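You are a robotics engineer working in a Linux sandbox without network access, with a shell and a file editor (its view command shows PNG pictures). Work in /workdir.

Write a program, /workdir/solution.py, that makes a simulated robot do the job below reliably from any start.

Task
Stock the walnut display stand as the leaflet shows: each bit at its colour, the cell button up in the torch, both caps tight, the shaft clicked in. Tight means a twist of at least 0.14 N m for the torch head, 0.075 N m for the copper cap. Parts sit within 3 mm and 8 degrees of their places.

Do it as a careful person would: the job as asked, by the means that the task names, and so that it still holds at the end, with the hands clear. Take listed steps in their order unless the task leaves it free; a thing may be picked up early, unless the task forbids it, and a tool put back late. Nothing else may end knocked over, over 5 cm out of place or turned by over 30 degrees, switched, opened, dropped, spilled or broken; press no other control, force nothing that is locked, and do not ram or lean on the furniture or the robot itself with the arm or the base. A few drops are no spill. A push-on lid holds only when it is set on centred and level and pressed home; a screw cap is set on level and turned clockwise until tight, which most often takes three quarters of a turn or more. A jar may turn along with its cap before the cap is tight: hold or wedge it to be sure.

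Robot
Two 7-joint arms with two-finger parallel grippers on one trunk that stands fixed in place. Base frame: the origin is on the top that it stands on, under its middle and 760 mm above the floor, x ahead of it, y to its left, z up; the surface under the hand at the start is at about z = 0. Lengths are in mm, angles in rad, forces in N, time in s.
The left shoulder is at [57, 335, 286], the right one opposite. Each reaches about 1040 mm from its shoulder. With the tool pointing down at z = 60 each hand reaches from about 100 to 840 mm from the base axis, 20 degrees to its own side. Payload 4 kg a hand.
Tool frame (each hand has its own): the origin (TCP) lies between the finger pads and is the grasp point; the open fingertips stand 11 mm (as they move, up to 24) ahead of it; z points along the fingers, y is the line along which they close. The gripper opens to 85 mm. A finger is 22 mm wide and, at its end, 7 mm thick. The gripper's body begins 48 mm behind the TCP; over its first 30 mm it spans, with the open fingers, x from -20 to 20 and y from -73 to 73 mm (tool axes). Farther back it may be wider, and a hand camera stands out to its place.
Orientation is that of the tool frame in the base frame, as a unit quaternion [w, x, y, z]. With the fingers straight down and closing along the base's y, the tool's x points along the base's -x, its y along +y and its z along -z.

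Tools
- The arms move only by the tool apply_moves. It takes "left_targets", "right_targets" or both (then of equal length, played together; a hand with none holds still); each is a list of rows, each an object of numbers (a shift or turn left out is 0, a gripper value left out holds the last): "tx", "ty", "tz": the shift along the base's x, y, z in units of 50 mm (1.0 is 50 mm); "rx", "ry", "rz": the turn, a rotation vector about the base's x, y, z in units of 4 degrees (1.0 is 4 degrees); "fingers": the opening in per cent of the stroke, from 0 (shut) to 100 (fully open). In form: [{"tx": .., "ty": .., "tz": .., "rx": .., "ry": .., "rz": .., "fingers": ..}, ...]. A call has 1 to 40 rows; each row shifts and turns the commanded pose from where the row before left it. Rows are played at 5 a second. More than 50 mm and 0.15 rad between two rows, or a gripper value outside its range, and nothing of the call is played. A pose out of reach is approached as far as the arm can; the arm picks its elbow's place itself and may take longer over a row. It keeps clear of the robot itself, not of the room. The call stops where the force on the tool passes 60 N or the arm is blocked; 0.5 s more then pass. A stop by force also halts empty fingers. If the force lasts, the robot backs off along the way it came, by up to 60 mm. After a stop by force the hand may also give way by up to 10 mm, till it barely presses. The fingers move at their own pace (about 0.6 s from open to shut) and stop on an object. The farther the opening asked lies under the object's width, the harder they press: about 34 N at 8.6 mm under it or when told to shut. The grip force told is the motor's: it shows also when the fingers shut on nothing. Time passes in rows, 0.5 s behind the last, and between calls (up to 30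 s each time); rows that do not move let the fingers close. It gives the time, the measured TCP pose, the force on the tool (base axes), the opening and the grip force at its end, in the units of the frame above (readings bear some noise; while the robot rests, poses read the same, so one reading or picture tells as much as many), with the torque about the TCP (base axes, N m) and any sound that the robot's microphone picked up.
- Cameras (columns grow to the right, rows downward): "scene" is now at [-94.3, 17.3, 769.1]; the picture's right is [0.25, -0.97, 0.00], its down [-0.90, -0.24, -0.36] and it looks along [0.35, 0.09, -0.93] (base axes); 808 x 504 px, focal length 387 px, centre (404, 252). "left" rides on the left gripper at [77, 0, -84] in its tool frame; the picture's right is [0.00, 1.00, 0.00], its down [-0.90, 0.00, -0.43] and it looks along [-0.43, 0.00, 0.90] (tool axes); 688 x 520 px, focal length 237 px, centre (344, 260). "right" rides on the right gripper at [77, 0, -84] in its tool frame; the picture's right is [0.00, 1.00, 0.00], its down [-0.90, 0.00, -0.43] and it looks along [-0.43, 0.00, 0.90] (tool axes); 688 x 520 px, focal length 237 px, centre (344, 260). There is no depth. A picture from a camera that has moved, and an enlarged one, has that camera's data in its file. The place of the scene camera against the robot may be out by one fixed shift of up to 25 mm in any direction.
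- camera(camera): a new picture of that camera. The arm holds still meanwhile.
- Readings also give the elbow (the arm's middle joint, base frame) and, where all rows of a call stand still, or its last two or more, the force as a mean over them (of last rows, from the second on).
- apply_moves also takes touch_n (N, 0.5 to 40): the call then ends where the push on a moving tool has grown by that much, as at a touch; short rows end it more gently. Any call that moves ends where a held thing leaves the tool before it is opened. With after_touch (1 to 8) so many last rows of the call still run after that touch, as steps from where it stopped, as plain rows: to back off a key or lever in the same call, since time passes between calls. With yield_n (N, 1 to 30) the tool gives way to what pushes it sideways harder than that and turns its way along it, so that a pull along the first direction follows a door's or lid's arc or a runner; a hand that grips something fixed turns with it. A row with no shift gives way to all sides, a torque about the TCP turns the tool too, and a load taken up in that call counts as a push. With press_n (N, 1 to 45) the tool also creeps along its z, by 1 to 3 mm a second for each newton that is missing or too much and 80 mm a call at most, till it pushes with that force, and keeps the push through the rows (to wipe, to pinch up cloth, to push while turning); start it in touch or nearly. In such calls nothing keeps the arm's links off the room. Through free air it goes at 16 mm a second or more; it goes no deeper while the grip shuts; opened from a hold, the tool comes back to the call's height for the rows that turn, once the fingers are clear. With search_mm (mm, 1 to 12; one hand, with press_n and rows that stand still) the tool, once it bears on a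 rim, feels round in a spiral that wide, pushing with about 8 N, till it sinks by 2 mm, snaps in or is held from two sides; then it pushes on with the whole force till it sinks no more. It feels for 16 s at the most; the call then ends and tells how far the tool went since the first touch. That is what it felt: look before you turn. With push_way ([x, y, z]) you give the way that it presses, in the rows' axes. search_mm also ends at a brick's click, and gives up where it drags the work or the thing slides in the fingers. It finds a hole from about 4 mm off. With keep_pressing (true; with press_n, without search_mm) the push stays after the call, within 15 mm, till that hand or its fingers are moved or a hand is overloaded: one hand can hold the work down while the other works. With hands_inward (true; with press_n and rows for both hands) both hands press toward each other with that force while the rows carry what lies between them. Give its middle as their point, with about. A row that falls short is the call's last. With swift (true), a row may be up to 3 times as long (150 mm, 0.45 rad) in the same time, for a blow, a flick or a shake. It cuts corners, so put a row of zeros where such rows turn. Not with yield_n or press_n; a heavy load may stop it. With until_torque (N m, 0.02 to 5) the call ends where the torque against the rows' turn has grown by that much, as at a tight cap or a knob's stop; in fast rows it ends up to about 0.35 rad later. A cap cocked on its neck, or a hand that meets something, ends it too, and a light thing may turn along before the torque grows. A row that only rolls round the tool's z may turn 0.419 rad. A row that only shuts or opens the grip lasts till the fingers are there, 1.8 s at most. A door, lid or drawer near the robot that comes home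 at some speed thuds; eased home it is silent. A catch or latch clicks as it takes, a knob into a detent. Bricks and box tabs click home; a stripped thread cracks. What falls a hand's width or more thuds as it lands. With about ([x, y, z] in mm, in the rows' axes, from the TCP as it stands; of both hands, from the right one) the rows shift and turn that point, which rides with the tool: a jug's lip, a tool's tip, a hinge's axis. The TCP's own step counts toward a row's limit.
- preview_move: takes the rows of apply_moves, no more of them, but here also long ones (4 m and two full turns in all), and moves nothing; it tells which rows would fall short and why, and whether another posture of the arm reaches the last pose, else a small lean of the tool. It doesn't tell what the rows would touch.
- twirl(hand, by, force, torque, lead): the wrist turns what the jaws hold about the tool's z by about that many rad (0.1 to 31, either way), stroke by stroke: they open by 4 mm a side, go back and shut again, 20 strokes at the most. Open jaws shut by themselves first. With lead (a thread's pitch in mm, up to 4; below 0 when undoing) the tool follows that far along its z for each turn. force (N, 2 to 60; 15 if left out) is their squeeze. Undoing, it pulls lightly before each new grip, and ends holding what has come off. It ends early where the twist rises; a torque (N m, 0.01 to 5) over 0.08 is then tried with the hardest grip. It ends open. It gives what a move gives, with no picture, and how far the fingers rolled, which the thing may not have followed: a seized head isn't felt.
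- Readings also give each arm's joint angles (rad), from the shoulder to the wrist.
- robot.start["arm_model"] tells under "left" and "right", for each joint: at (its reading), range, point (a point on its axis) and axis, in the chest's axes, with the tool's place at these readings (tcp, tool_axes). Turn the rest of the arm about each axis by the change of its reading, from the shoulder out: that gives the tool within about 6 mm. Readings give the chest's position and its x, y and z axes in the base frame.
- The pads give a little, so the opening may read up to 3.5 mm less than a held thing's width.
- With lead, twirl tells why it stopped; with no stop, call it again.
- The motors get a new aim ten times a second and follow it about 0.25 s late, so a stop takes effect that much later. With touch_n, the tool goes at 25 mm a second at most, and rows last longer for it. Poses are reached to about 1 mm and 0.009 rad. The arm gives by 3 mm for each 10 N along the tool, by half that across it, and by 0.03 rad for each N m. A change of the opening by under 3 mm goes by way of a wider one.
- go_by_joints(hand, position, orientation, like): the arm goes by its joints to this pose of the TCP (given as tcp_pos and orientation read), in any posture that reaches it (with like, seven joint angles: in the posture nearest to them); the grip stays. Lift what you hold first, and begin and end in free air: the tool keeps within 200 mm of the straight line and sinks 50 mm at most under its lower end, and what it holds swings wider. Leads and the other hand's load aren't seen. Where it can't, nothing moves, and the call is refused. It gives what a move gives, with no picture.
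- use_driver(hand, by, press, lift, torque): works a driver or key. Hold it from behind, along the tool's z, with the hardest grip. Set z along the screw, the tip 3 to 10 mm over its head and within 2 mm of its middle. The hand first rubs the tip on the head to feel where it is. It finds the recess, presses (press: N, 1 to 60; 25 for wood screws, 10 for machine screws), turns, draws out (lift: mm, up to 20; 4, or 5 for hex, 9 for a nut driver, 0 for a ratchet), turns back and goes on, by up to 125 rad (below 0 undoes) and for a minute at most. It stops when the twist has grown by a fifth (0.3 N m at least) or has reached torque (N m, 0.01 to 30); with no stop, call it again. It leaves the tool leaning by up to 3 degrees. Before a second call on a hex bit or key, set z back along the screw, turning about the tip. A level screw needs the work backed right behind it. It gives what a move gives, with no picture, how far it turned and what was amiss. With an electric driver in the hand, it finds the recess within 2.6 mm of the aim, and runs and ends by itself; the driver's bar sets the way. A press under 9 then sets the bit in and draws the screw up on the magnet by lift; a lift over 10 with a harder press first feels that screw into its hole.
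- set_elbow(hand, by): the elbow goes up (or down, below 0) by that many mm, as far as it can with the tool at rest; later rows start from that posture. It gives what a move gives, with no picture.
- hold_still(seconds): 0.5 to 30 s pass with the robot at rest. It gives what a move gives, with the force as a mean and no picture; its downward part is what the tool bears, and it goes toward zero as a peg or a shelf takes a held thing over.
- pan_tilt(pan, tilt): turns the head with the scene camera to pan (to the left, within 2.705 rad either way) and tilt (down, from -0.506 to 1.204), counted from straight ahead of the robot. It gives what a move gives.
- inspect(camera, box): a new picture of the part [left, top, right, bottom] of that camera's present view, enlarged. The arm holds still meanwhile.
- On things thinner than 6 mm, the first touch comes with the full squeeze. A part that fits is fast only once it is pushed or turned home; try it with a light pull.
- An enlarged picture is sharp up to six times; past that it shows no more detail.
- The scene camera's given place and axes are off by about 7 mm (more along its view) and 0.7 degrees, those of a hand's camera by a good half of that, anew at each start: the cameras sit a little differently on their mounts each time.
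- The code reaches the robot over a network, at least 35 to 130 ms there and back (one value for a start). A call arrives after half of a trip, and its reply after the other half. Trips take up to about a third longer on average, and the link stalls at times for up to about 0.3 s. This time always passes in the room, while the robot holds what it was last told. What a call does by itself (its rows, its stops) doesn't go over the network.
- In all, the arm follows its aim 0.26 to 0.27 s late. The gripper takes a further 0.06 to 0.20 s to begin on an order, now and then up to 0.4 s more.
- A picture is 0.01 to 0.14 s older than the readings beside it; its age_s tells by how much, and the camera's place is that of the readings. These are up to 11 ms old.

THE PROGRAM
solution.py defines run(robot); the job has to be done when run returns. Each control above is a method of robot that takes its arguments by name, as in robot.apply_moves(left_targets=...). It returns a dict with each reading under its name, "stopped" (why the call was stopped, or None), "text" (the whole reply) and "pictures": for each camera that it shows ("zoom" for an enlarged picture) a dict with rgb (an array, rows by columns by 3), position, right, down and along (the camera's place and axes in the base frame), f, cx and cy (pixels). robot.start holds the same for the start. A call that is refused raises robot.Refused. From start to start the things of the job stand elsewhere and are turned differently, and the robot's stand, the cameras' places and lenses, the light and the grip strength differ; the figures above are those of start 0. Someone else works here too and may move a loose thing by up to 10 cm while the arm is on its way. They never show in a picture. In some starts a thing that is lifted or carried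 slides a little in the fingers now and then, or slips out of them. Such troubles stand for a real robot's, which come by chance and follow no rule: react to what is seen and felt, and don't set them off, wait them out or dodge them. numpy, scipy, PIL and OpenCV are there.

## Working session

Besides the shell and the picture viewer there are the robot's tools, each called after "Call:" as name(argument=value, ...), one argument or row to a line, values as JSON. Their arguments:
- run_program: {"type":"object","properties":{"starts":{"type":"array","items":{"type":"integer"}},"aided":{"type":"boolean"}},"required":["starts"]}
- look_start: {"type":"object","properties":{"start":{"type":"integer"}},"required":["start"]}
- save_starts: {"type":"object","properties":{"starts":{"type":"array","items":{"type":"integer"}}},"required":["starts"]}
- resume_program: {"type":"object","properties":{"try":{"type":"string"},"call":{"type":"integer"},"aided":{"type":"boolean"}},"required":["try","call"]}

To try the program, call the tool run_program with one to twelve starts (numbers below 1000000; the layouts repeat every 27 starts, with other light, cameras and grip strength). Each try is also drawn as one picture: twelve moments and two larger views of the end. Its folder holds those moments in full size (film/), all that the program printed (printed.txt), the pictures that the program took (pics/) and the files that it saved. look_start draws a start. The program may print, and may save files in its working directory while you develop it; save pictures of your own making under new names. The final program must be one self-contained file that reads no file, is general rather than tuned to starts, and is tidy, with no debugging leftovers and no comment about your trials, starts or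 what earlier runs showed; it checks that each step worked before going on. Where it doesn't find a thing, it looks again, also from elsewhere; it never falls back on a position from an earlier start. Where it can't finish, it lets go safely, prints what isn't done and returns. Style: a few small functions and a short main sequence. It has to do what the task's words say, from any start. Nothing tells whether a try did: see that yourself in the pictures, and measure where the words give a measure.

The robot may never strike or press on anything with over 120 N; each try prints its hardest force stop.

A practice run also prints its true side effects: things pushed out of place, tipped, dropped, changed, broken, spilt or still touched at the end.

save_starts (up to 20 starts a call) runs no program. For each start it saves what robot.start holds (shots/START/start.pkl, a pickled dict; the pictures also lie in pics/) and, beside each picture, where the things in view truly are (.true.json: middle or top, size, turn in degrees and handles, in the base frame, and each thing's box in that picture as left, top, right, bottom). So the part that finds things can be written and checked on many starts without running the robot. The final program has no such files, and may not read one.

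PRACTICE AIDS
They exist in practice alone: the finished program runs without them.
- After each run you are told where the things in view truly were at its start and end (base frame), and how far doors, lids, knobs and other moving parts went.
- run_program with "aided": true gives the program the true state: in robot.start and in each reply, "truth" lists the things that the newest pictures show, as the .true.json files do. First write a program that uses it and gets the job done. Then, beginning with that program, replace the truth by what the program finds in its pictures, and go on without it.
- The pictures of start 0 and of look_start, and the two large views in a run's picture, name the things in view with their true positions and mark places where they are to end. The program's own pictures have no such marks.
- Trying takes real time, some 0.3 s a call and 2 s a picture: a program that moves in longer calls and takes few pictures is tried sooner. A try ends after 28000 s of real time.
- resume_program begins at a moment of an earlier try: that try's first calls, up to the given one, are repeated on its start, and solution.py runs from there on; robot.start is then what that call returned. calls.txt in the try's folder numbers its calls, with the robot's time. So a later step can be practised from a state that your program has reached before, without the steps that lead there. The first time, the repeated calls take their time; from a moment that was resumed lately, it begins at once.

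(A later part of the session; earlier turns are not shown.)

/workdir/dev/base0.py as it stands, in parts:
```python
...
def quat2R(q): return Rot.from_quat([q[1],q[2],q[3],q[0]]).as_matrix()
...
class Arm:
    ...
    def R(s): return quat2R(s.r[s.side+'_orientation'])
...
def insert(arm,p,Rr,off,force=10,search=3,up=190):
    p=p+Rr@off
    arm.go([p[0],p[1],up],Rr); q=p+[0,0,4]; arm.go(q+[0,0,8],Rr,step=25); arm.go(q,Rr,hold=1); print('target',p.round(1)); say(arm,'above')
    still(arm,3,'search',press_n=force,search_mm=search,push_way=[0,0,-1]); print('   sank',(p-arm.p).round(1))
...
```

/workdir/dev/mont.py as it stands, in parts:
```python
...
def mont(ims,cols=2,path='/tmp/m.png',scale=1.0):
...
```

```bash
cd /workdir; ls; ls dev runs; cat dev/base0.py; cat dev/mont.py dev/tools.py
```

```text
dev
pics
runs
shots
solution.py
start0
dev:
ba0.py
ba1.py
base0.py
cal0.pkl
cal0.py
mont.py
tools.py

runs:
003_start0
004_start0
005_start0
006_start0
007_start0
008_start0
009_start0
009_start1
009_start16
009_start2
009_start21
009_start22
009_start3
009_start5
009_start6
010_start21
010_start22
010_start24
010_start3
010_start6
010_start8
import numpy as np, pickle, time
from scipy.spatial.transform import Rotation as Rot
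def quat2R(q): return Rot.from_quat([q[1],q[2],q[3],q[0]]).as_matrix()
def Rz(a): return Rot.from_rotvec([0,0,a]).as_matrix()
def Ry(a): return Rot.from_rotvec([0,a,0]).as_matrix()
def Rx(a): return Rot.from_rotvec([a,0,0]).as_matrix()
DOWN=np.diag([-1.,1,-1])
D=np.pi/180
class Arm:
    def __init__(s,robot,side):
        s.robot=robot; s.side=side; s.r=robot.start
    @property
    def p(s): return np.array(s.r[s.side+'_tcp_pos'])
    @property
    def R(s): return quat2R(s.r[s.side+'_orientation'])
    def go(s,p=None,R=None,f=None,step=40,rstep=0.14,hold=0,**kw):
        p=s.p if p is None else np.array(p,float); R=s.R if R is None else R
        d=p-s.p; w=Rot.from_matrix(R@s.R.T).as_rotvec()
        n=int(max(1,np.ceil(np.linalg.norm(d)/step),np.ceil(np.linalg.norm(w)/rstep)))
        row=dict(zip(['tx','ty','tz','rx','ry','rz'],[float(x) for x in list(d/n/50)+list(w/n/(4*D))]))
        if f is not None: row['fingers']=f/0.85
        rows=[row]*n+[{'tx':0}]*hold
        while rows:
            s.r=s.robot.apply_moves(**{s.side+'_targets':rows[:40]},**kw); rows=rows[40:]
            if s.r['stopped']: print('STOP',s.r['stopped']); break
        return s.r
CAM=np.array([77,0,-84.]); CAMR=np.array([[0,1,0],[-0.9018,0,-0.4322],[-0.4322,0,0.9018]]).T
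LOG=[]
def snap(arm,target,half,tag=''):
    """zoomed picture round a target point; half = half width in mm"""
    c=arm.p+arm.R@CAM; Rc=arm.R@CAMR; q=Rc.T@(np.array(target,float)-c)
    P=arm.robot.start['pictures'][arm.side]; f=P['f']
    u=P['cx']+f*q[0]/q[2]; v=P['cy']+f*q[1]/q[2]; w=min(max(f*half/q[2],57.4),343); h=w*520/688
    u=np.clip(u,w,688-w); v=np.clip(v,h,520-h)
    r=arm.robot.inspect(camera=arm.side,box=[int(round(x)) for x in (u-w,v-h,u+w,v+h)])
    d=dict(r['pictures']['zoom']); d.update(side=arm.side,tcp=arm.p,quat=arm.r[arm.side+'_orientation'],tag=tag,joints=arm.r[arm.side+'_joint angles'],opening=arm.r[arm.side+'_opening'])
    LOG.append(d); return d
def view(arm,target,dist,yaw,tilt=0,off=12):
    """put the camera dist from the target, which is seen off degrees above the optical axis"""
    R=Rz(yaw*D)@Ry(tilt*D)@DOWN
    ray=R@CAMR@np.array([0,-np.sin(off*D),np.cos(off*D)])
    p=np.array(target,float)-dist*ray-R@CAM
    arm.go(p,R,hold=2)
    print('view',yaw,tilt,np.round(arm.p-p,1),np.round(Rot.from_matrix(arm.R@R.T).as_rotvec()/D,2),arm.r[arm.side+'_joint angles'],arm.r.get(arm.side+" joints allow a turn about the tool's z of"))
def say(arm,tag):
    r=arm.r; s=arm.side
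    extra=[l for l in r['text'].split('\n') if not l.startswith(('left_','right_','chest','head','clock','left j','right j'))]
    print(f"{tag:14s} t={r['clock']} p={arm.p} F={r[s+'_ft_force']} mF={r.get(s+'_mean force')} M={r[s+'_moment']} o={r[s+'_opening']} g={r[s+'_gripper_force']} stop={r['stopped']}",extra)
def fine(arm,p,R,n=3,tol=0.2):
    for k in range(n):
        e=np.array(p)-arm.p; w=Rot.from_matrix(R@arm.R.T).as_rotvec()/D
        print('   err',e.round(1),w.round(2))
        if np.abs(e).max()<=tol and np.abs(w).max()<0.15: break
        arm.go(p,R,hold=1)
def grip(arm,f):
    arm.r=arm.robot.apply_moves(**{arm.side+'_targets':[{'fingers':f/0.85}]})
def frame(x,y,a): return lambda u,v,z: np.array([x,y,0])+Rz(a*D)@np.array([u,v,z])
def W(yaw): return Rz(yaw*D)@DOWN
def pick(arm,p,yaw,width,up=190):
    arm.go([p[0],p[1],up],W(yaw),f=width+14)
    arm.go([p[0],p[1],p[2]+25],W(yaw)); arm.go(p,W(yaw),step=12,hold=1); fine(arm,p,W(yaw)); say(arm,'at part')
    grip(arm,0); say(arm,'gripped')
    arm.go(p+[0,0,22],W(yaw),step=6); say(arm,'lifted')
    arm.go([p[0],p[1],up],W(yaw),hold=3); say(arm,'up')
def put(arm,p,yaw,depth,width,up=190,touch=5,release=True):
    arm.go([p[0],p[1],up],W(yaw)); q=p+[0,0,4]; arm.go(q,W(yaw),step=25,hold=1); fine(arm,q,W(yaw)); say(arm,'above')
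    arm.go(arm.p-[0,0,4+depth],step=2.5,touch_n=touch); say(arm,'down'); print('   sank',round(p[2]-arm.p[2],1))
    if release: let(arm,width,up)
def let(arm,width,up=190):
    grip(arm,width+10); say(arm,'open'); arm.go([*arm.p[:2],up]); say(arm,'away')
def W(yaw,t=0): return Rz(yaw*D)@Ry(t*D)@DOWN
def pick(arm,p,Rr,width,up=190):
    arm.go([*arm.p[:2],max(up,arm.p[2])])
    arm.go([p[0],p[1],up],Rr,f=width+14)
    arm.go([p[0],p[1],p[2]+25],Rr); arm.go(p,Rr,step=12,hold=1); fine(arm,p,Rr,1); say(arm,'at part')
    grip(arm,0); say(arm,'gripped'); off=arm.p-p; R0=arm.R
    arm.go(p+[0,0,22],Rr,step=6)
    arm.go([p[0],p[1],up],Rr,hold=3); say(arm,'up'); return R0.T@off
def still(arm,n=3,tag='press',**kw):
    arm.r=arm.robot.apply_moves(**{arm.side+'_targets':[{'tx':0}]*n},**kw); say(arm,tag)
def insert(arm,p,Rr,off,force=10,search=3,up=190):
    p=p+Rr@off
    arm.go([p[0],p[1],up],Rr); q=p+[0,0,4]; arm.go(q+[0,0,8],Rr,step=25); arm.go(q,Rr,hold=1); print('target',p.round(1)); say(arm,'above')
    still(arm,3,'search',press_n=force,search_mm=search,push_way=[0,0,-1]); print('   sank',(p-arm.p).round(1))
def side(arm,T,yaw,t=-40,dist=250,half=100,tag='side'):
    view(arm,T,dist,yaw,t,12); return snap(arm,T,half,tag)
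def posture(side,pos,rot,swivel=0.35):
    s=1 if side=='left' else -1
    S=np.array([57,335*s,286.]); Wr=pos-309.5*rot[:,2]; d=Wr-S; n=np.linalg.norm(d); e=d/n
    a=(420.8**2-314.3**2+n*n)/(2*n); h=np.sqrt(max(420.8**2-a*a,1))
    up=np.array([0,0,1.])-e[2]*e; up/=np.linalg.norm(up)
    E=S+a*e+h*(np.cos(swivel)*up+s*np.sin(swivel)*np.cross(up,e))
    F=np.eye(3); q=[]
    for link in (E-S,Wr-E,rot[:,2]):
        v=F.T@link; t=np.arctan2(v[1],v[0]); b=np.arctan2(np.hypot(v[0],v[1]),v[2]); q+=[t,b]; F=F@Rz(t)@Ry(b)
    x=F.T@rot[:,0]; q.append(np.arctan2(-x[1],-x[0]))
    return np.array(q)*[-s,1,s,1,s,1,s],E
import numpy as np, cv2
def mont(ims,cols=2,path='/tmp/m.png',scale=1.0):
    h=max(i.shape[0] for i in ims); w=max(i.shape[1] for i in ims); rows=-(-len(ims)//cols)
    W=np.zeros((h*rows,w*cols,3),np.uint8)
    for k,i in enumerate(ims):
        if i.ndim==2: i=np.dstack([i]*3)
        W[k//cols*h:k//cols*h+i.shape[0],k%cols*w:k%cols*w+i.shape[1]]=i
    if scale!=1: W=cv2.resize(W,None,fx=scale,fy=scale,interpolation=cv2.INTER_AREA)
    cv2.imwrite(path,W[...,::-1])
from mont import *
from base0 import *
import pickle
def proj(d,P):
    q=(np.asarray(P,float)-d['position'])@np.array([d['right'],d['down'],d['along']]).T
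    return np.stack([d['cx']+d['f']*q[...,0]/q[...,2],d['cy']+d['f']*q[...,1]/q[...,2]],-1)
def rect(d,o,ex,ey,xr,yr,s,grid=10,gain=1):
    xs=np.arange(xr[0],xr[1],1/s); ys=np.arange(yr[1],yr[0],-1/s)
    X,Y=np.meshgrid(xs,ys); P=np.array(o)+X[...,None]*ex+Y[...,None]*ey
    uv=proj(d,P).astype(np.float32)-0.5
    im=cv2.remap(d['rgb'],uv[...,0],uv[...,1],cv2.INTER_CUBIC)
    if gain!=1: im=(255*(im/255.)**(1/gain)).astype(np.uint8)
    if grid:
        ov=im.copy()
        for x in range(int(np.ceil(xr[0]/grid))*grid,int(xr[1]),grid):
            c=int(round((x-xr[0])*s)); ov[:,c]=(0,255,255) if x%50 else (255,255,0)
            if x%(2*grid)==0: cv2.putText(im,str(x),(c+1,12),0,0.38,(255,255,0),1); cv2.putText(ov,str(x),(c+1,12),0,0.38,(255,255,0),1)
        for y in range(int(np.ceil(yr[0]/grid))*grid+grid,int(yr[1]),grid):
            c=int(round((yr[1]-y)*s)); ov[c]=(0,255,255) if y%50 else (255,255,0)
            if y%(2*grid)==0: cv2.putText(im,str(y),(1,c-1),0,0.38,(255,255,0),1); cv2.putText(ov,str(y),(1,c-1),0,0.38,(255,255,0),1)
        im=cv2.addWeighted(im,0.7,ov,0.3,0)
    return im
```

```bash
cd /workdir; cat dev/ba1.py; cat dev/cal0.py; cat solution.py | tail -40
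```

```text
from ba0 import *
import sys
L=pickle.load(open('../runs/005_start0/log.pkl','rb'))
V=[d for d in L if d['tag'].startswith('stand')]
for d in V: d['L']=cv2.GaussianBlur(d['rgb'].astype(np.float32)/90,(0,0),0.7)
for d in L:
    R=quat2R(d['quat']); A=(R@CAMR).T; d['given']=(d['position'],np.array([d['right'],d['down'],d['along']]))
    d.update(position=d['tcp']+R@CAM,right=A[0],down=A[1],along=A[2])
g0=np.array([-102,28,26,-50,28,23,0,28,19,48,28,12.5,100,28,17.5,8,-54,-27,132,22,48,-27,46,103,-27,34.6,5.6])
P,N,pol=stand(g0)
def fit(V,mask,extra=False,x0=None):
    x=np.r_[248,17,32,-93,np.zeros(12),0,0,0] if x0 is None else x0.copy()
    mm=lambda x,d: x[4:10] if d['side']=='right' else x[10:16]
    for it,reach in enumerate([6,5,4,3,3,2,2,2,1.5,1.5,1.5,1.5,1,1,1]):
        W,WN=world(x[:4],P,N)
        M=[measure(d,mm(x,d),W,WN,reach,pol) for d in V]
        def res(y,split=False):
            W,WN=world(y[:4],P+N*np.where(pol==0,y[16],y[17])[:,None],N)
            r=[]
            for d,(ok,uv,n,k) in zip(V,M):
                q=pr(d,mm(y,d),W)
                if extra: c=np.array([d['cx'],d['cy']]); q=c+(q-c)*(1+y[18]/100)
                r.append((np.sum((q-uv)*n,1)/k)[ok&mask])
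            return r if split else np.concatenate(r+[0.01*y[4:]])
        s=least_squares(res,x,loss='cauchy',f_scale=reach/3,max_nfev=15); x=s.x
    print(np.round(x,2),np.median(np.abs(s.fun)).round(3),[len(r) for r in res(x,True)])
    return x
for side in ('right','left') if __name__=='__main__' else ():
    VV=[d for d in V if d['side']==side]
    x=fit(VV,pol==0); x=fit(VV,pol>=0,x0=x); x=fit(VV,pol>=0,x0=x)
    m=x[4:10] if side=='right' else x[10:16]
    for d in VV:
        p=np.zeros(4)
        for reach in (2,1.5,1,1):
            W,WN=world(x[:4]+p,P,N); ok,uv,n,k=measure(d,m,W,WN,reach,pol)
            def r2(p):
                W,_=world(x[:4]+p,P,N); return (np.sum((pr(d,m,W)-uv)*n,1)/k)[ok]
            s=least_squares(r2,p,loss='cauchy',f_scale=.3); p=s.x
        R=quat2R(d['quat']); c,A=cam(d,np.zeros(6))
        print(side,s.x.round(2),np.median(np.abs(s.fun)).round(3),ok.sum(),(R.T@(d['position']-d['tcp'])).round(2),(Rot.from_matrix(A@R@CAMR).as_rotvec()/D).round(2))
if __name__=='__main__':
    x=fit(V,pol==0); x=fit(V,pol>=0,x0=x); x=fit(V,pol>=0,x0=x); pickle.dump(x,open('cal0.pkl','wb'))
from ba0 import *
x0=pickle.load(open('cal0.pkl','rb'))
def fix(d):
    d=dict(d); R=quat2R(d['quat']); A=(R@CAMR).T
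    d.update(position=d['tcp']+R@CAM,right=A[0],down=A[1],along=A[2])
    c,A=cam(d,x0[4:10] if d['side']=='right' else x0[10:16]); d.update(position=c,right=A[0],down=A[1],along=A[2]); return d
def axes(a):
    ex=np.array([np.cos(a*D),np.sin(a*D),0]); return ex,np.cross([0,0,1],ex)
    grip(arm,width+10); say(arm,'open'); arm.go([*arm.p[:2],up]); say(arm,'away')
def W(yaw,t=0): return Rz(yaw*D)@Ry(t*D)@DOWN
def pick(arm,p,Rr,width,up=190):
    arm.go([*arm.p[:2],max(up,arm.p[2])])
    arm.go([p[0],p[1],up],Rr,f=width+14)
    arm.go([p[0],p[1],p[2]+25],Rr); arm.go(p,Rr,step=12,hold=1); fine(arm,p,Rr,1); say(arm,'at part')
    grip(arm,0); say(arm,'gripped'); off=arm.p-p; R0=arm.R
    arm.go(p+[0,0,22],Rr,step=6)
    arm.go([p[0],p[1],up],Rr,hold=3); say(arm,'up'); return R0.T@off
def still(arm,n=3,tag='press',**kw):
    arm.r=arm.robot.apply_moves(**{arm.side+'_targets':[{'tx':0}]*n},**kw); say(arm,tag)
def insert(arm,p,Rr,off,force=10,search=3,up=190):
    p=p+Rr@off
    arm.go([p[0],p[1],up],Rr); q=p+[0,0,4]; arm.go(q+[0,0,8],Rr,step=25); arm.go(q,Rr,hold=1); print('target',p.round(1)); say(arm,'above')
    still(arm,3,'search',press_n=force,search_mm=search,push_way=[0,0,-1]); print('   sank',(p-arm.p).round(1))
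def side(arm,T,yaw,t=-40,dist=250,half=100,tag='side'):
    view(arm,T,dist,yaw,t,12); return snap(arm,T,half,tag)
def posture(side,pos,rot,swivel=0.35):
    s=1 if side=='left' else -1
    S=np.array([57,335*s,286.]); Wr=pos-309.5*rot[:,2]; d=Wr-S; n=np.linalg.norm(d); e=d/n
    a=(420.8**2-314.3**2+n*n)/(2*n); h=np.sqrt(max(420.8**2-a*a,1))
    up=np.array([0,0,1.])-e[2]*e; up/=np.linalg.norm(up)
    E=S+a*e+h*(np.cos(swivel)*up+s*np.sin(swivel)*np.cross(up,e))
    F=np.eye(3); q=[]
    for link in (E-S,Wr-E,rot[:,2]):
        v=F.T@link; t=np.arctan2(v[1],v[0]); b=np.arctan2(np.hypot(v[0],v[1]),v[2]); q+=[t,b]; F=F@Rz(t)@Ry(b)
    x=F.T@rot[:,0]; q.append(np.arctan2(-x[1],-x[0]))
    return np.array(q)*[-s,1,s,1,s,1,s],E
def run(robot):
    L=Arm(robot,'left'); R=Arm(robot,'right'); out=open('out.txt','w')
    for a in (L,R): a.go([*a.p[:2],390])
    for a,y in sorted(((L,190),(R,-190)),key=lambda t:np.sign(t[1])*t[0].p[1]):
        p=np.array([340,y,390.]); q,_=posture(a.side,p,DOWN)
        a.r=robot.go_by_joints(hand=a.side,position=list(p),orientation=[0,0,1,0],like=list(q))
        print(a.r['clock'],q.round(2),a.r[a.side+'_joint angles'],a.p,file=out)
    for a in (L,R):
        d=dict(robot.inspect(camera=a.side,box=[145,0,543,301])['pictures']['zoom']); d.update(side=a.side,tcp=a.p,quat=a.r[a.side+'_orientation'],opening=85); LOG.append(d)
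    pickle.dump(LOG,open('log.pkl','wb'))
    r=robot.preview_move(right_targets=[dict(tx=-5,ty=3.8,tz=-6)]); print({k:v for k,v in r.items()},file=out)
    r=robot.preview_move(right_targets=[dict(tx=-1,ty=0,tz=-3),dict(tz=-1)]); print({k:v for k,v in r.items()},file=out)
```

```bash
cd /workdir/dev; cat ba0.py; cat > /tmp/v.py <<'E'
import sys; sys.path.insert(0,'/workdir/dev')
from tools import *
ims=[]
for r in ['009_start0','009_start5','010_start3']:
    L=pickle.load(open(f'/workdir/runs/{r}/log.pkl','rb'))
    for d in L: ims.append(d['rgb']); print(r,d['side'],d['rgb'].shape,d['f'],d['cx'],d['cy'],d['tcp'])
mont(ims,2,scale=0.8)
E
python3 /tmp/v.py; cat /workdir/shots/3/pics/*left*.true.json | head -c 2500
```

```text
from tools import *
np.set_printoptions(suppress=True,linewidth=200)
from scipy.optimize import least_squares
from scipy.ndimage import map_coordinates
def poly(c,V,step=2.0,trim=1.5):
    P=[];N=[]
    V=np.array(V,float)
    for a,b in zip(V,np.roll(V,-1,0)):
        l=np.linalg.norm(b-a); t=(b-a)/l
        n=max(2,int(round(l/step)))
        s=np.linspace(trim/l,1-trim/l,n)
        P+=list(a+s[:,None]*(b-a)); N+=[[t[1],-t[0]]]*n
    return np.array(P)+c,np.array(N)
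def rectf(c,w,h,n=None,trim=1.5):
    P=[];N=[]
    for nx,ny,k in ((1,0,n[1]),(-1,0,n[1]),(0,1,n[0]),(0,-1,n[0])):
        s=np.linspace(-1,1,k)
        P+=list(np.c_[np.full(k,nx*w/2),s*(h/2-trim)] if nx else np.c_[s*(w/2-trim),np.full(k,ny*h/2)]); N+=[[nx,ny]]*k
    return np.array(P)+c,np.array(N,float)
def hexf(c,af,k=5):
    P=[];N=[]
    for a in np.radians(np.arange(30,360,60)):
        n=np.array([np.cos(a),np.sin(a)]); t=np.array([-n[1],n[0]])
        for s in np.linspace(-.22,.22,k): P.append(n*af/2+t*s*af); N.append(n)
    return np.array(P)+c,np.array(N)
def circf(c,d,k=24):
    a=np.arange(k)*2*np.pi/k; N=np.c_[np.cos(a),np.sin(a)]
    return N*d/2+c,N
def cam(d,m):
    A=np.array([d['right'],d['down'],d['along']]); u,_,v=np.linalg.svd(A); A=u@v
    return d['position']+A.T@m[:3], Rot.from_rotvec(m[3:6]*D).as_matrix()@A
def pr(d,m,P):
    c,A=cam(d,m); q=(P-c)@A.T
    return np.c_[d['cx']+d['f']*q[:,0]/q[:,2],d['cy']+d['f']*q[:,1]/q[:,2]]
def measure(d,m,P,N,reach,pol):
    uv=pr(d,m,P); T=np.cross([0,0,1],N); t=pr(d,m,P+T)-uv; t/=np.linalg.norm(t,axis=1)[:,None]
    n=np.c_[t[:,1],-t[:,0]]; dn=np.sum((pr(d,m,P+N)-uv)*n,1); n*=np.sign(dn)[:,None]; k=np.abs(dn)
    if 'L' not in d: d['L']=cv2.GaussianBlur(np.log(d['rgb'].astype(np.float32)+12),(0,0),0.7)
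    K=int(np.ceil(reach*np.median(k)*2))+2
    s=np.arange(-K,K+1)*0.5
    G=uv[:,None,None]+s[None,:,None,None]*n[:,None,None]+np.arange(-2,3)[None,None,:,None]*t[:,None,None]-0.5
    G=G.reshape(len(P),-1,2).astype(np.float32)
    V=cv2.remap(d['L'],G[...,0],G[...,1],cv2.INTER_LINEAR).reshape(len(P),len(s),5,3).mean(2)
    g=V[:,2:]-V[:,:-2]; s=s[1:-1]
    g=np.where(pol[:,None]==0,np.linalg.norm(g,axis=2),pol[:,None]*g.sum(2)/1.732)
    w=g*np.exp(-0.5*(s/k[:,None]/reach)**2)
    i=np.clip(w.argmax(1),1,len(s)-2); r=np.arange(len(P))
    a,b,c=g[r,i-1],g[r,i],g[r,i+1]; off=s[i]+0.5*np.clip(0.5*(a-c)/np.minimum(a-2*b+c,-1e-6),-1,1)
    ok=(b>0.04)&(uv[:,0]>8)&(uv[:,0]<680)&(uv[:,1]>8)&(uv[:,1]<512)&(b>=a)&(b>=c)
    # own fingers
    c,A=cam(d,m); q=(P-c)@A.T; u=237*q[:,0]/q[:,2]; v=237*q[:,1]/q[:,2]
    ok&=(v<32)|((np.abs(u)<70)&(v<160))
    return ok,uv+off[:,None]*n,n,k
def stand(g):
    F=[rectf([0,0],260,116,(40,20),8),hexf(g[0:2],g[2]),hexf(g[3:5],g[5]),hexf(g[6:8],g[8]),circf(g[9:11],g[11],16),rectf(g[12:14],g[14],g[15],(6,3)),rectf(g[16:18],g[18],g[19],(25,6)),circf(g[20:22],g[22],32),rectf(g[23:25],g[25],g[26],(10,2))]
    pol=np.concatenate([np.full(len(f[0]),0 if i==0 else 1) for i,f in enumerate(F)])
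    return np.concatenate([f[0] for f in F]),np.concatenate([f[1] for f in F]),pol
def world(p,P,N):
    R=Rz(p[3]*D); return np.c_[P,np.zeros(len(P))]@R.T+p[:3],np.c_[N,np.zeros(len(P))]@R.T
if __name__=='__main__':
    L=pickle.load(open('../runs/005_start0/log.pkl','rb'))
    V=[d for d in L if d['tag'].startswith('stand')]
    g0=np.array([-102,28,26,-50,28,23,0,28,19,48,28,12.5,100,28,17.5,8,-54,-27,132,22,48,-27,46,103,-27,34,5.])
    x=np.r_[248,17,32,-93,np.zeros(12),g0]
    mm=lambda x,d: x[4:10] if d['side']=='right' else x[10:16]
    for it,reach in enumerate([6,5,4,3,2,1.5,1,1,0.7,0.7]):
        P,N,pol=stand(x[16:]); W,WN=world(x[:4],P,N)
        M=[measure(d,mm(x,d),W,WN,reach,pol) for d in V]
        def res(y,split=False):
            P,N,pol=stand(y[16:] if it>3 else g0); W,WN=world(y[:4],P,N)
            r=[(np.sum((pr(d,mm(y,d),W)-uv)*n,1)/k)[ok] for d,(ok,uv,n,k) in zip(V,M)]
            return r if split else np.concatenate(r+[0.02*(y[16:]-g0)])
        s=least_squares(res,x,loss='cauchy',f_scale=reach/4,max_nfev=15); x=s.x
        print(reach,np.round(x[:16],2),np.median(np.abs(s.fun)).round(3))
    print(np.round(x[16:],2))
    print([ (len(r),np.median(np.abs(r)).round(2)) for r in res(x,True)])
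    # per view residual pose
    for d,(ok,uv,n,k) in zip(V,M):
        def r2(p):
            W,_=world(np.r_[x[0]+p[0],x[1]+p[1],x[2]+p[2],x[3]+p[3]],P,N); return (np.sum((pr(d,mm(x,d),W)-uv)*n,1)/k)[ok]
        s=least_squares(r2,np.zeros(4),loss='cauchy',f_scale=.2); print(d['side'],s.x.round(2),np.median(np.abs(s.fun)).round(3))
    pickle.dump(x,open('cal0.pkl','wb'))
009_start0 left (520, 688, 3) 409.4 344.0 449.2 [340.7 189.7 391.3]
009_start0 right (520, 688, 3) 409.4 344.0 449.2 [ 339.6 -190.4  389.7]
009_start5 left (520, 688, 3) 409.4 344.0 449.2 [340.3 190.9 389.7]
009_start5 right (520, 688, 3) 409.4 344.0 449.2 [ 338.1 -189.8  387.6]
010_start3 left (520, 688, 3) 409.4 344.0 449.2 [340.5 189.9 390. ]
010_start3 right (520, 688, 3) 409.4 344.0 449.2 [ 340.2 -189.9  390.4]
{"time_s": 0.0, "things": [{"name": "walnut display stand", "centre": [186.0, -81.0, 16.0], "size": [260.0, 116.0, 32.0], "yaw": -95.0, "tilt": 0, "foot_top_z": [0.0, 32.0]}, {"name": "torch barrel", "centre": [307.0, -58.0, 36.0], "size": [28.0, 24.0, 71.0], "yaw": -167.0, "tilt": 0, "foot_top_z": [0.0, 71.0], "box": [249, 0, 275, 16]}, {"name": "driver handle", "centre": [372.0, 197.0, 11.0], "size": [24.0, 21.0, 77.0], "yaw": 51.0, "tilt": 90, "foot_top_z": [0.0, 21.0], "box": [443, 29, 498, 96]}, {"name": "copper capsule", "centre": [185.0, -390.0, 26.0], "size": [20.0, 17.0, 51.0], "yaw": -118.0, "tilt": 0, "foot_top_z": [0.0, 51.0]}, {"name": "pocket pen", "centre": [315.0, -327.0, 65.0], "size": [11.0, 11.0, 119.0], "yaw": -90.0, "tilt": 0, "foot_top_z": [5.0, 124.0], "box": [9, 0, 35, 10]}, {"name": "mini pry bar", "centre": [335.0, -355.0, 55.0], "size": [16.0, 6.0, 100.0], "yaw": -90.0, "tilt": 0, "foot_top_z": [5.0, 105.0], "box": [0, 15, 24, 30]}, {"name": "purple cell", "centre":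 [408.0, -303.0, 33.0], "size": [18.0, 18.0, 65.0], "yaw": -98.0, "tilt": 0, "foot_top_z": [0.0, 65.0], "box": [41, 82, 93, 105]}, {"name": "bit rail", "centre": [197.0, 145.0, 27.0], "size": [130.0, 20.0, 16.0], "yaw": -82.0, "tilt": 0, "foot_top_z": [19.0, 35.0]}, {"name": "long red bit", "centre": [237.0, 150.0, 30.0], "size": [7.0, 6.0, 50.0], "yaw": -82.0, "tilt": 0, "foot_top_z": [5.0, 55.0]}, {"name": "long orange bit", "centre": [280.0, 114.0, 30.0], "size": [7.0, 6.0, 50.0], "yaw": -82.0, "tilt": 0, "foot_top_z": [5.0, 55.0]}, {"name": "long yellow bit", "centre": [269.0, 197.0, 30.0], "size": [7.0, 6.0, 50.0], "yaw": -82.0, "tilt": 0, "foot_top_z": [5.0, 55.0]}, {"name": "long green bit", "centre": [232.0, 192.0, 30.0], "size": [7.0, 6.0, 50.0], "yaw": -82.0, "tilt": 0, "foot_top_z": [5.0, 55.0]}, {"name": "long blue bit", "centre": [275.0, 155.0, 30.0], "size": [7.0, 6.0, 50.0], "yaw": -82.0, "tilt": 0, "foot_top_z": [5.0, 55.0]}, {"name": "long white bit", "centre": [243.0, 109.0, 30.0], "size": [7.0, 6.0, 50.0], "yaw": -82.0, "tilt": 0, "foot_top_z": [5.0, 55.0]}, {"name": "brass compass", "centre": [217.0, -271.0, 28.0], "size": [44.0, 44.0, 17.0], "yaw": -90.0, "tilt": 0, "foot_top_z": [19.0, 36.0]}, {"name": "brass token", "centre": [215.0, -342.0, 23.0], "size": [36.0, 4.0, 36.0], "yaw": -90.0, "tilt": 2, "foot_top_z": [4.0, 42.0]}]}
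```

View /tmp/m.png

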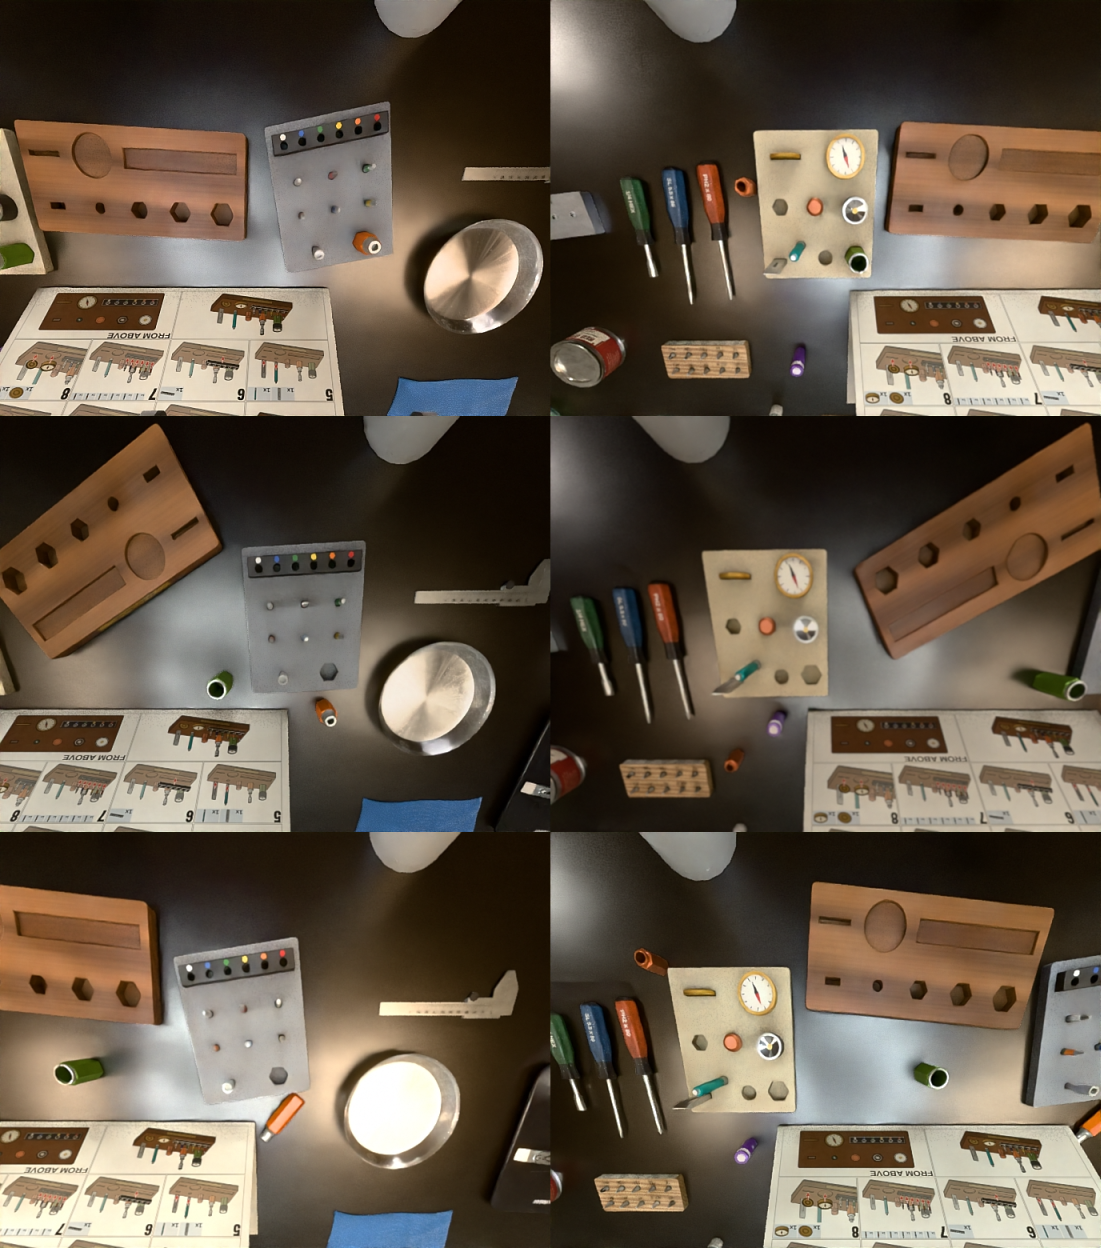

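```bash
cd /workdir/dev; cat > /tmp/v.py <<'E'
import sys; sys.path.insert(0,'/workdir/dev')
from cal0 import *
L=pickle.load(open('/workdir/runs/005_start0/log.pkl','rb'))
for i,d in enumerate(L):
    if not d['tag'].startswith('stand'): print(i,d['tag'],d['side'],d['tcp'],np.round(d['quat'],2),d['opening'],round(d['f']))
L=pickle.load(open('/workdir/runs/008_start0/log.pkl','rb'))
for i,d in enumerate(L): print(i,d['tag'],d['side'],d['tcp'],np.round(d['quat'],2),d['opening'],round(d['f']))
s=pickle.load(open('/workdir/shots/0/start.pkl','rb'))
print(s['arm_model']['right'])
E
python3 /tmp/v.py; ls ../runs/008_start0 ../runs/008_start0/film; cat ../runs/010_start3/out.txt
```

```text
9 beige right [ 358.4 -206.   234.1] [-0.09  0.    1.    0.  ] 85.2 718
10 beige right [ 271.3 -256.   243.6] [-0.    0.71  0.71 -0.  ] 85.2 715
11 beige right [ 243.5 -207.1  249.4] [0.18 0.   0.98 0.  ] 85.2 718
17 grey left [342.8 255.  211.6] [-0.09 -0.    1.    0.  ] 85.0 663
18 grey left [255.6 303.5 226.4] [ 0.   -0.7   0.71  0.  ] 85.0 673
19 grey left [238.4 256.3 229.7] [ 0.17  0.    0.98 -0.  ] 85.0 671
20 grip right [ 301.1 -250.6  399.3] [-0.35  0.61 -0.61 -0.36] 85.2 862
21 grip right [ 301.1 -250.6  399.3] [-0.35  0.61 -0.61 -0.36] 85.2 862
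22 grip right [ 301.1 -250.6  399.3] [-0.35  0.61 -0.61 -0.36] 85.2 862
23 grip right [ 301.1 -250.6  399.3] [-0.35  0.61 -0.61 -0.36] 85.2 862
24 grip right [ 301.1 -250.6  399.3] [-0.35  0.61 -0.61 -0.36] 85.2 862
0 side left [270.3 166.  222.1] [ 0.19 -0.68  0.68  0.18] 85.0 1026
1 side right [270.7 -93.4 251.9] [ 0.18  0.68  0.68 -0.18] 85.2 976
2 side right [207.9  79.1 215.3] [ 0.26  0.09  0.96 -0.02] 27.6 880
3 cap right [275.9  15.4  84.2] [-0.  0.  1.  0.] 19.7 874
4 head right [280.5  64.9 161.4] [-0. -0.  1.  0.] 30.0 874
5 shaft left [323.5 236.  191.3] [ 0.   -0.34  0.94 -0.  ] 12.0 934
6 side left [193.5  52.1 235.6] [ 0.26 -0.08  0.96  0.02] 20.7 856
{'at': [-0.16284, 0.32725, -0.78645, 1.5687, 0.23579, 1.34303, 2.49093], 'range': [[-3.05433, 3.05433], [-2.19911, 2.19911], [-3.05433, 3.05433], [0.03491, 2.53073], [-3.05433, 3.05433], [-2.04204, 2.04204], [-3.05433, 3.05433]], 'point': [[60.0, -330.0, -128.3], [59.1, -335.3, 0.0], [124.8, -352.6, 199.2], [188.1, -358.4, 399.9], [346.2, -230.3, 354.4], [428.3, -167.7, 330.6], [428.3, -167.5, 163.1]], 'axis': [[0.0, 0.0, 1.0], [0.1621, 0.9868, 0.0], [-0.3172, 0.0521, -0.9469], [-0.5469, 0.8057, 0.2276], [-0.7754, -0.5899, 0.2251], [-0.6055, 0.7958, -0.0001], [-0.0006, -0.0003, 1.0]], 'slides': [False, False, False, False, False, False, False], 'tcp': [428.3, -167.4, 21.1], 'tool_axes': [[-1.0, 0.0003, -0.0006], [0.0003, 1.0, 0.0003], [0.0006, 0.0003, -1.0]]}
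../runs/008_start0:
calls.txt
film
film.png
log.pkl
pics
printed.txt
solution.py

../runs/008_start0/film:
00_0s.png
01_22s.png
02_35s.png
03_67s.png
04_79s.png
05_113s.png
06_130s.png
07_156s.png
08_189s.png
09_268s.png
10_326s.png
11_377s.png
6.4 [-0.92  0.21 -1.67  1.59  0.21  1.58  2.39] [-0.843, 0.244, -1.595, 1.569, 0.244, 1.578, 2.386] [340.5 189.9 390. ]
21.3 [-0.92  0.21 -1.67  1.59  0.21  1.58  2.39] [-0.829, 0.251, -1.59, 1.566, 0.25, 1.585, 2.381] [ 340.2 -189.9  390.4]
{'stopped': None, 'text': "right hand would fall short: row 1 (row 1: the arm would meet the robot's body; short by 4.0 mm and 0.0 rad; no clear posture reaches the last pose from here; it does with the tool turned by [-0.262, 0.0, 0.0] rad about the base axes)", 'right hand would fall short': "row 1 (row 1: the arm would meet the robot's body; short by 4.0 mm and 0.0 rad; no clear posture reaches the last pose from here; it does with the tool turned by [-0.262, 0.0, 0.0] rad about the base axes)", 'pictures': {}}
{'stopped': None, 'text': 'every row is in reach', 'every row is in reach': '', 'pictures': {}}
```

```bash
cd /workdir/dev; cat > /tmp/v.py <<'E'
import sys; sys.path.insert(0,'/workdir/dev')
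from cal0 import *
L=pickle.load(open('/workdir/runs/005_start0/log.pkl','rb'))
d=L[20]; R=quat2R(d['quat']); print(R.round(2), d['position'], d['along'])
ims=[L[i]['rgb'] for i in (20,22,24)]
ims.append(cv2.resize(cv2.imread('/workdir/runs/008_start0/film/11_377s.png')[...,::-1],(688,520)))
mont(ims,2,scale=0.9)
E
python3 /tmp/v.py
```

```text
[[ 0.   -1.   -0.01]
 [-0.5  -0.    0.87]
 [-0.87  0.   -0.5 ]] [ 300.4 -362.5  375.2] [-0.0018  0.9968 -0.0798]
```

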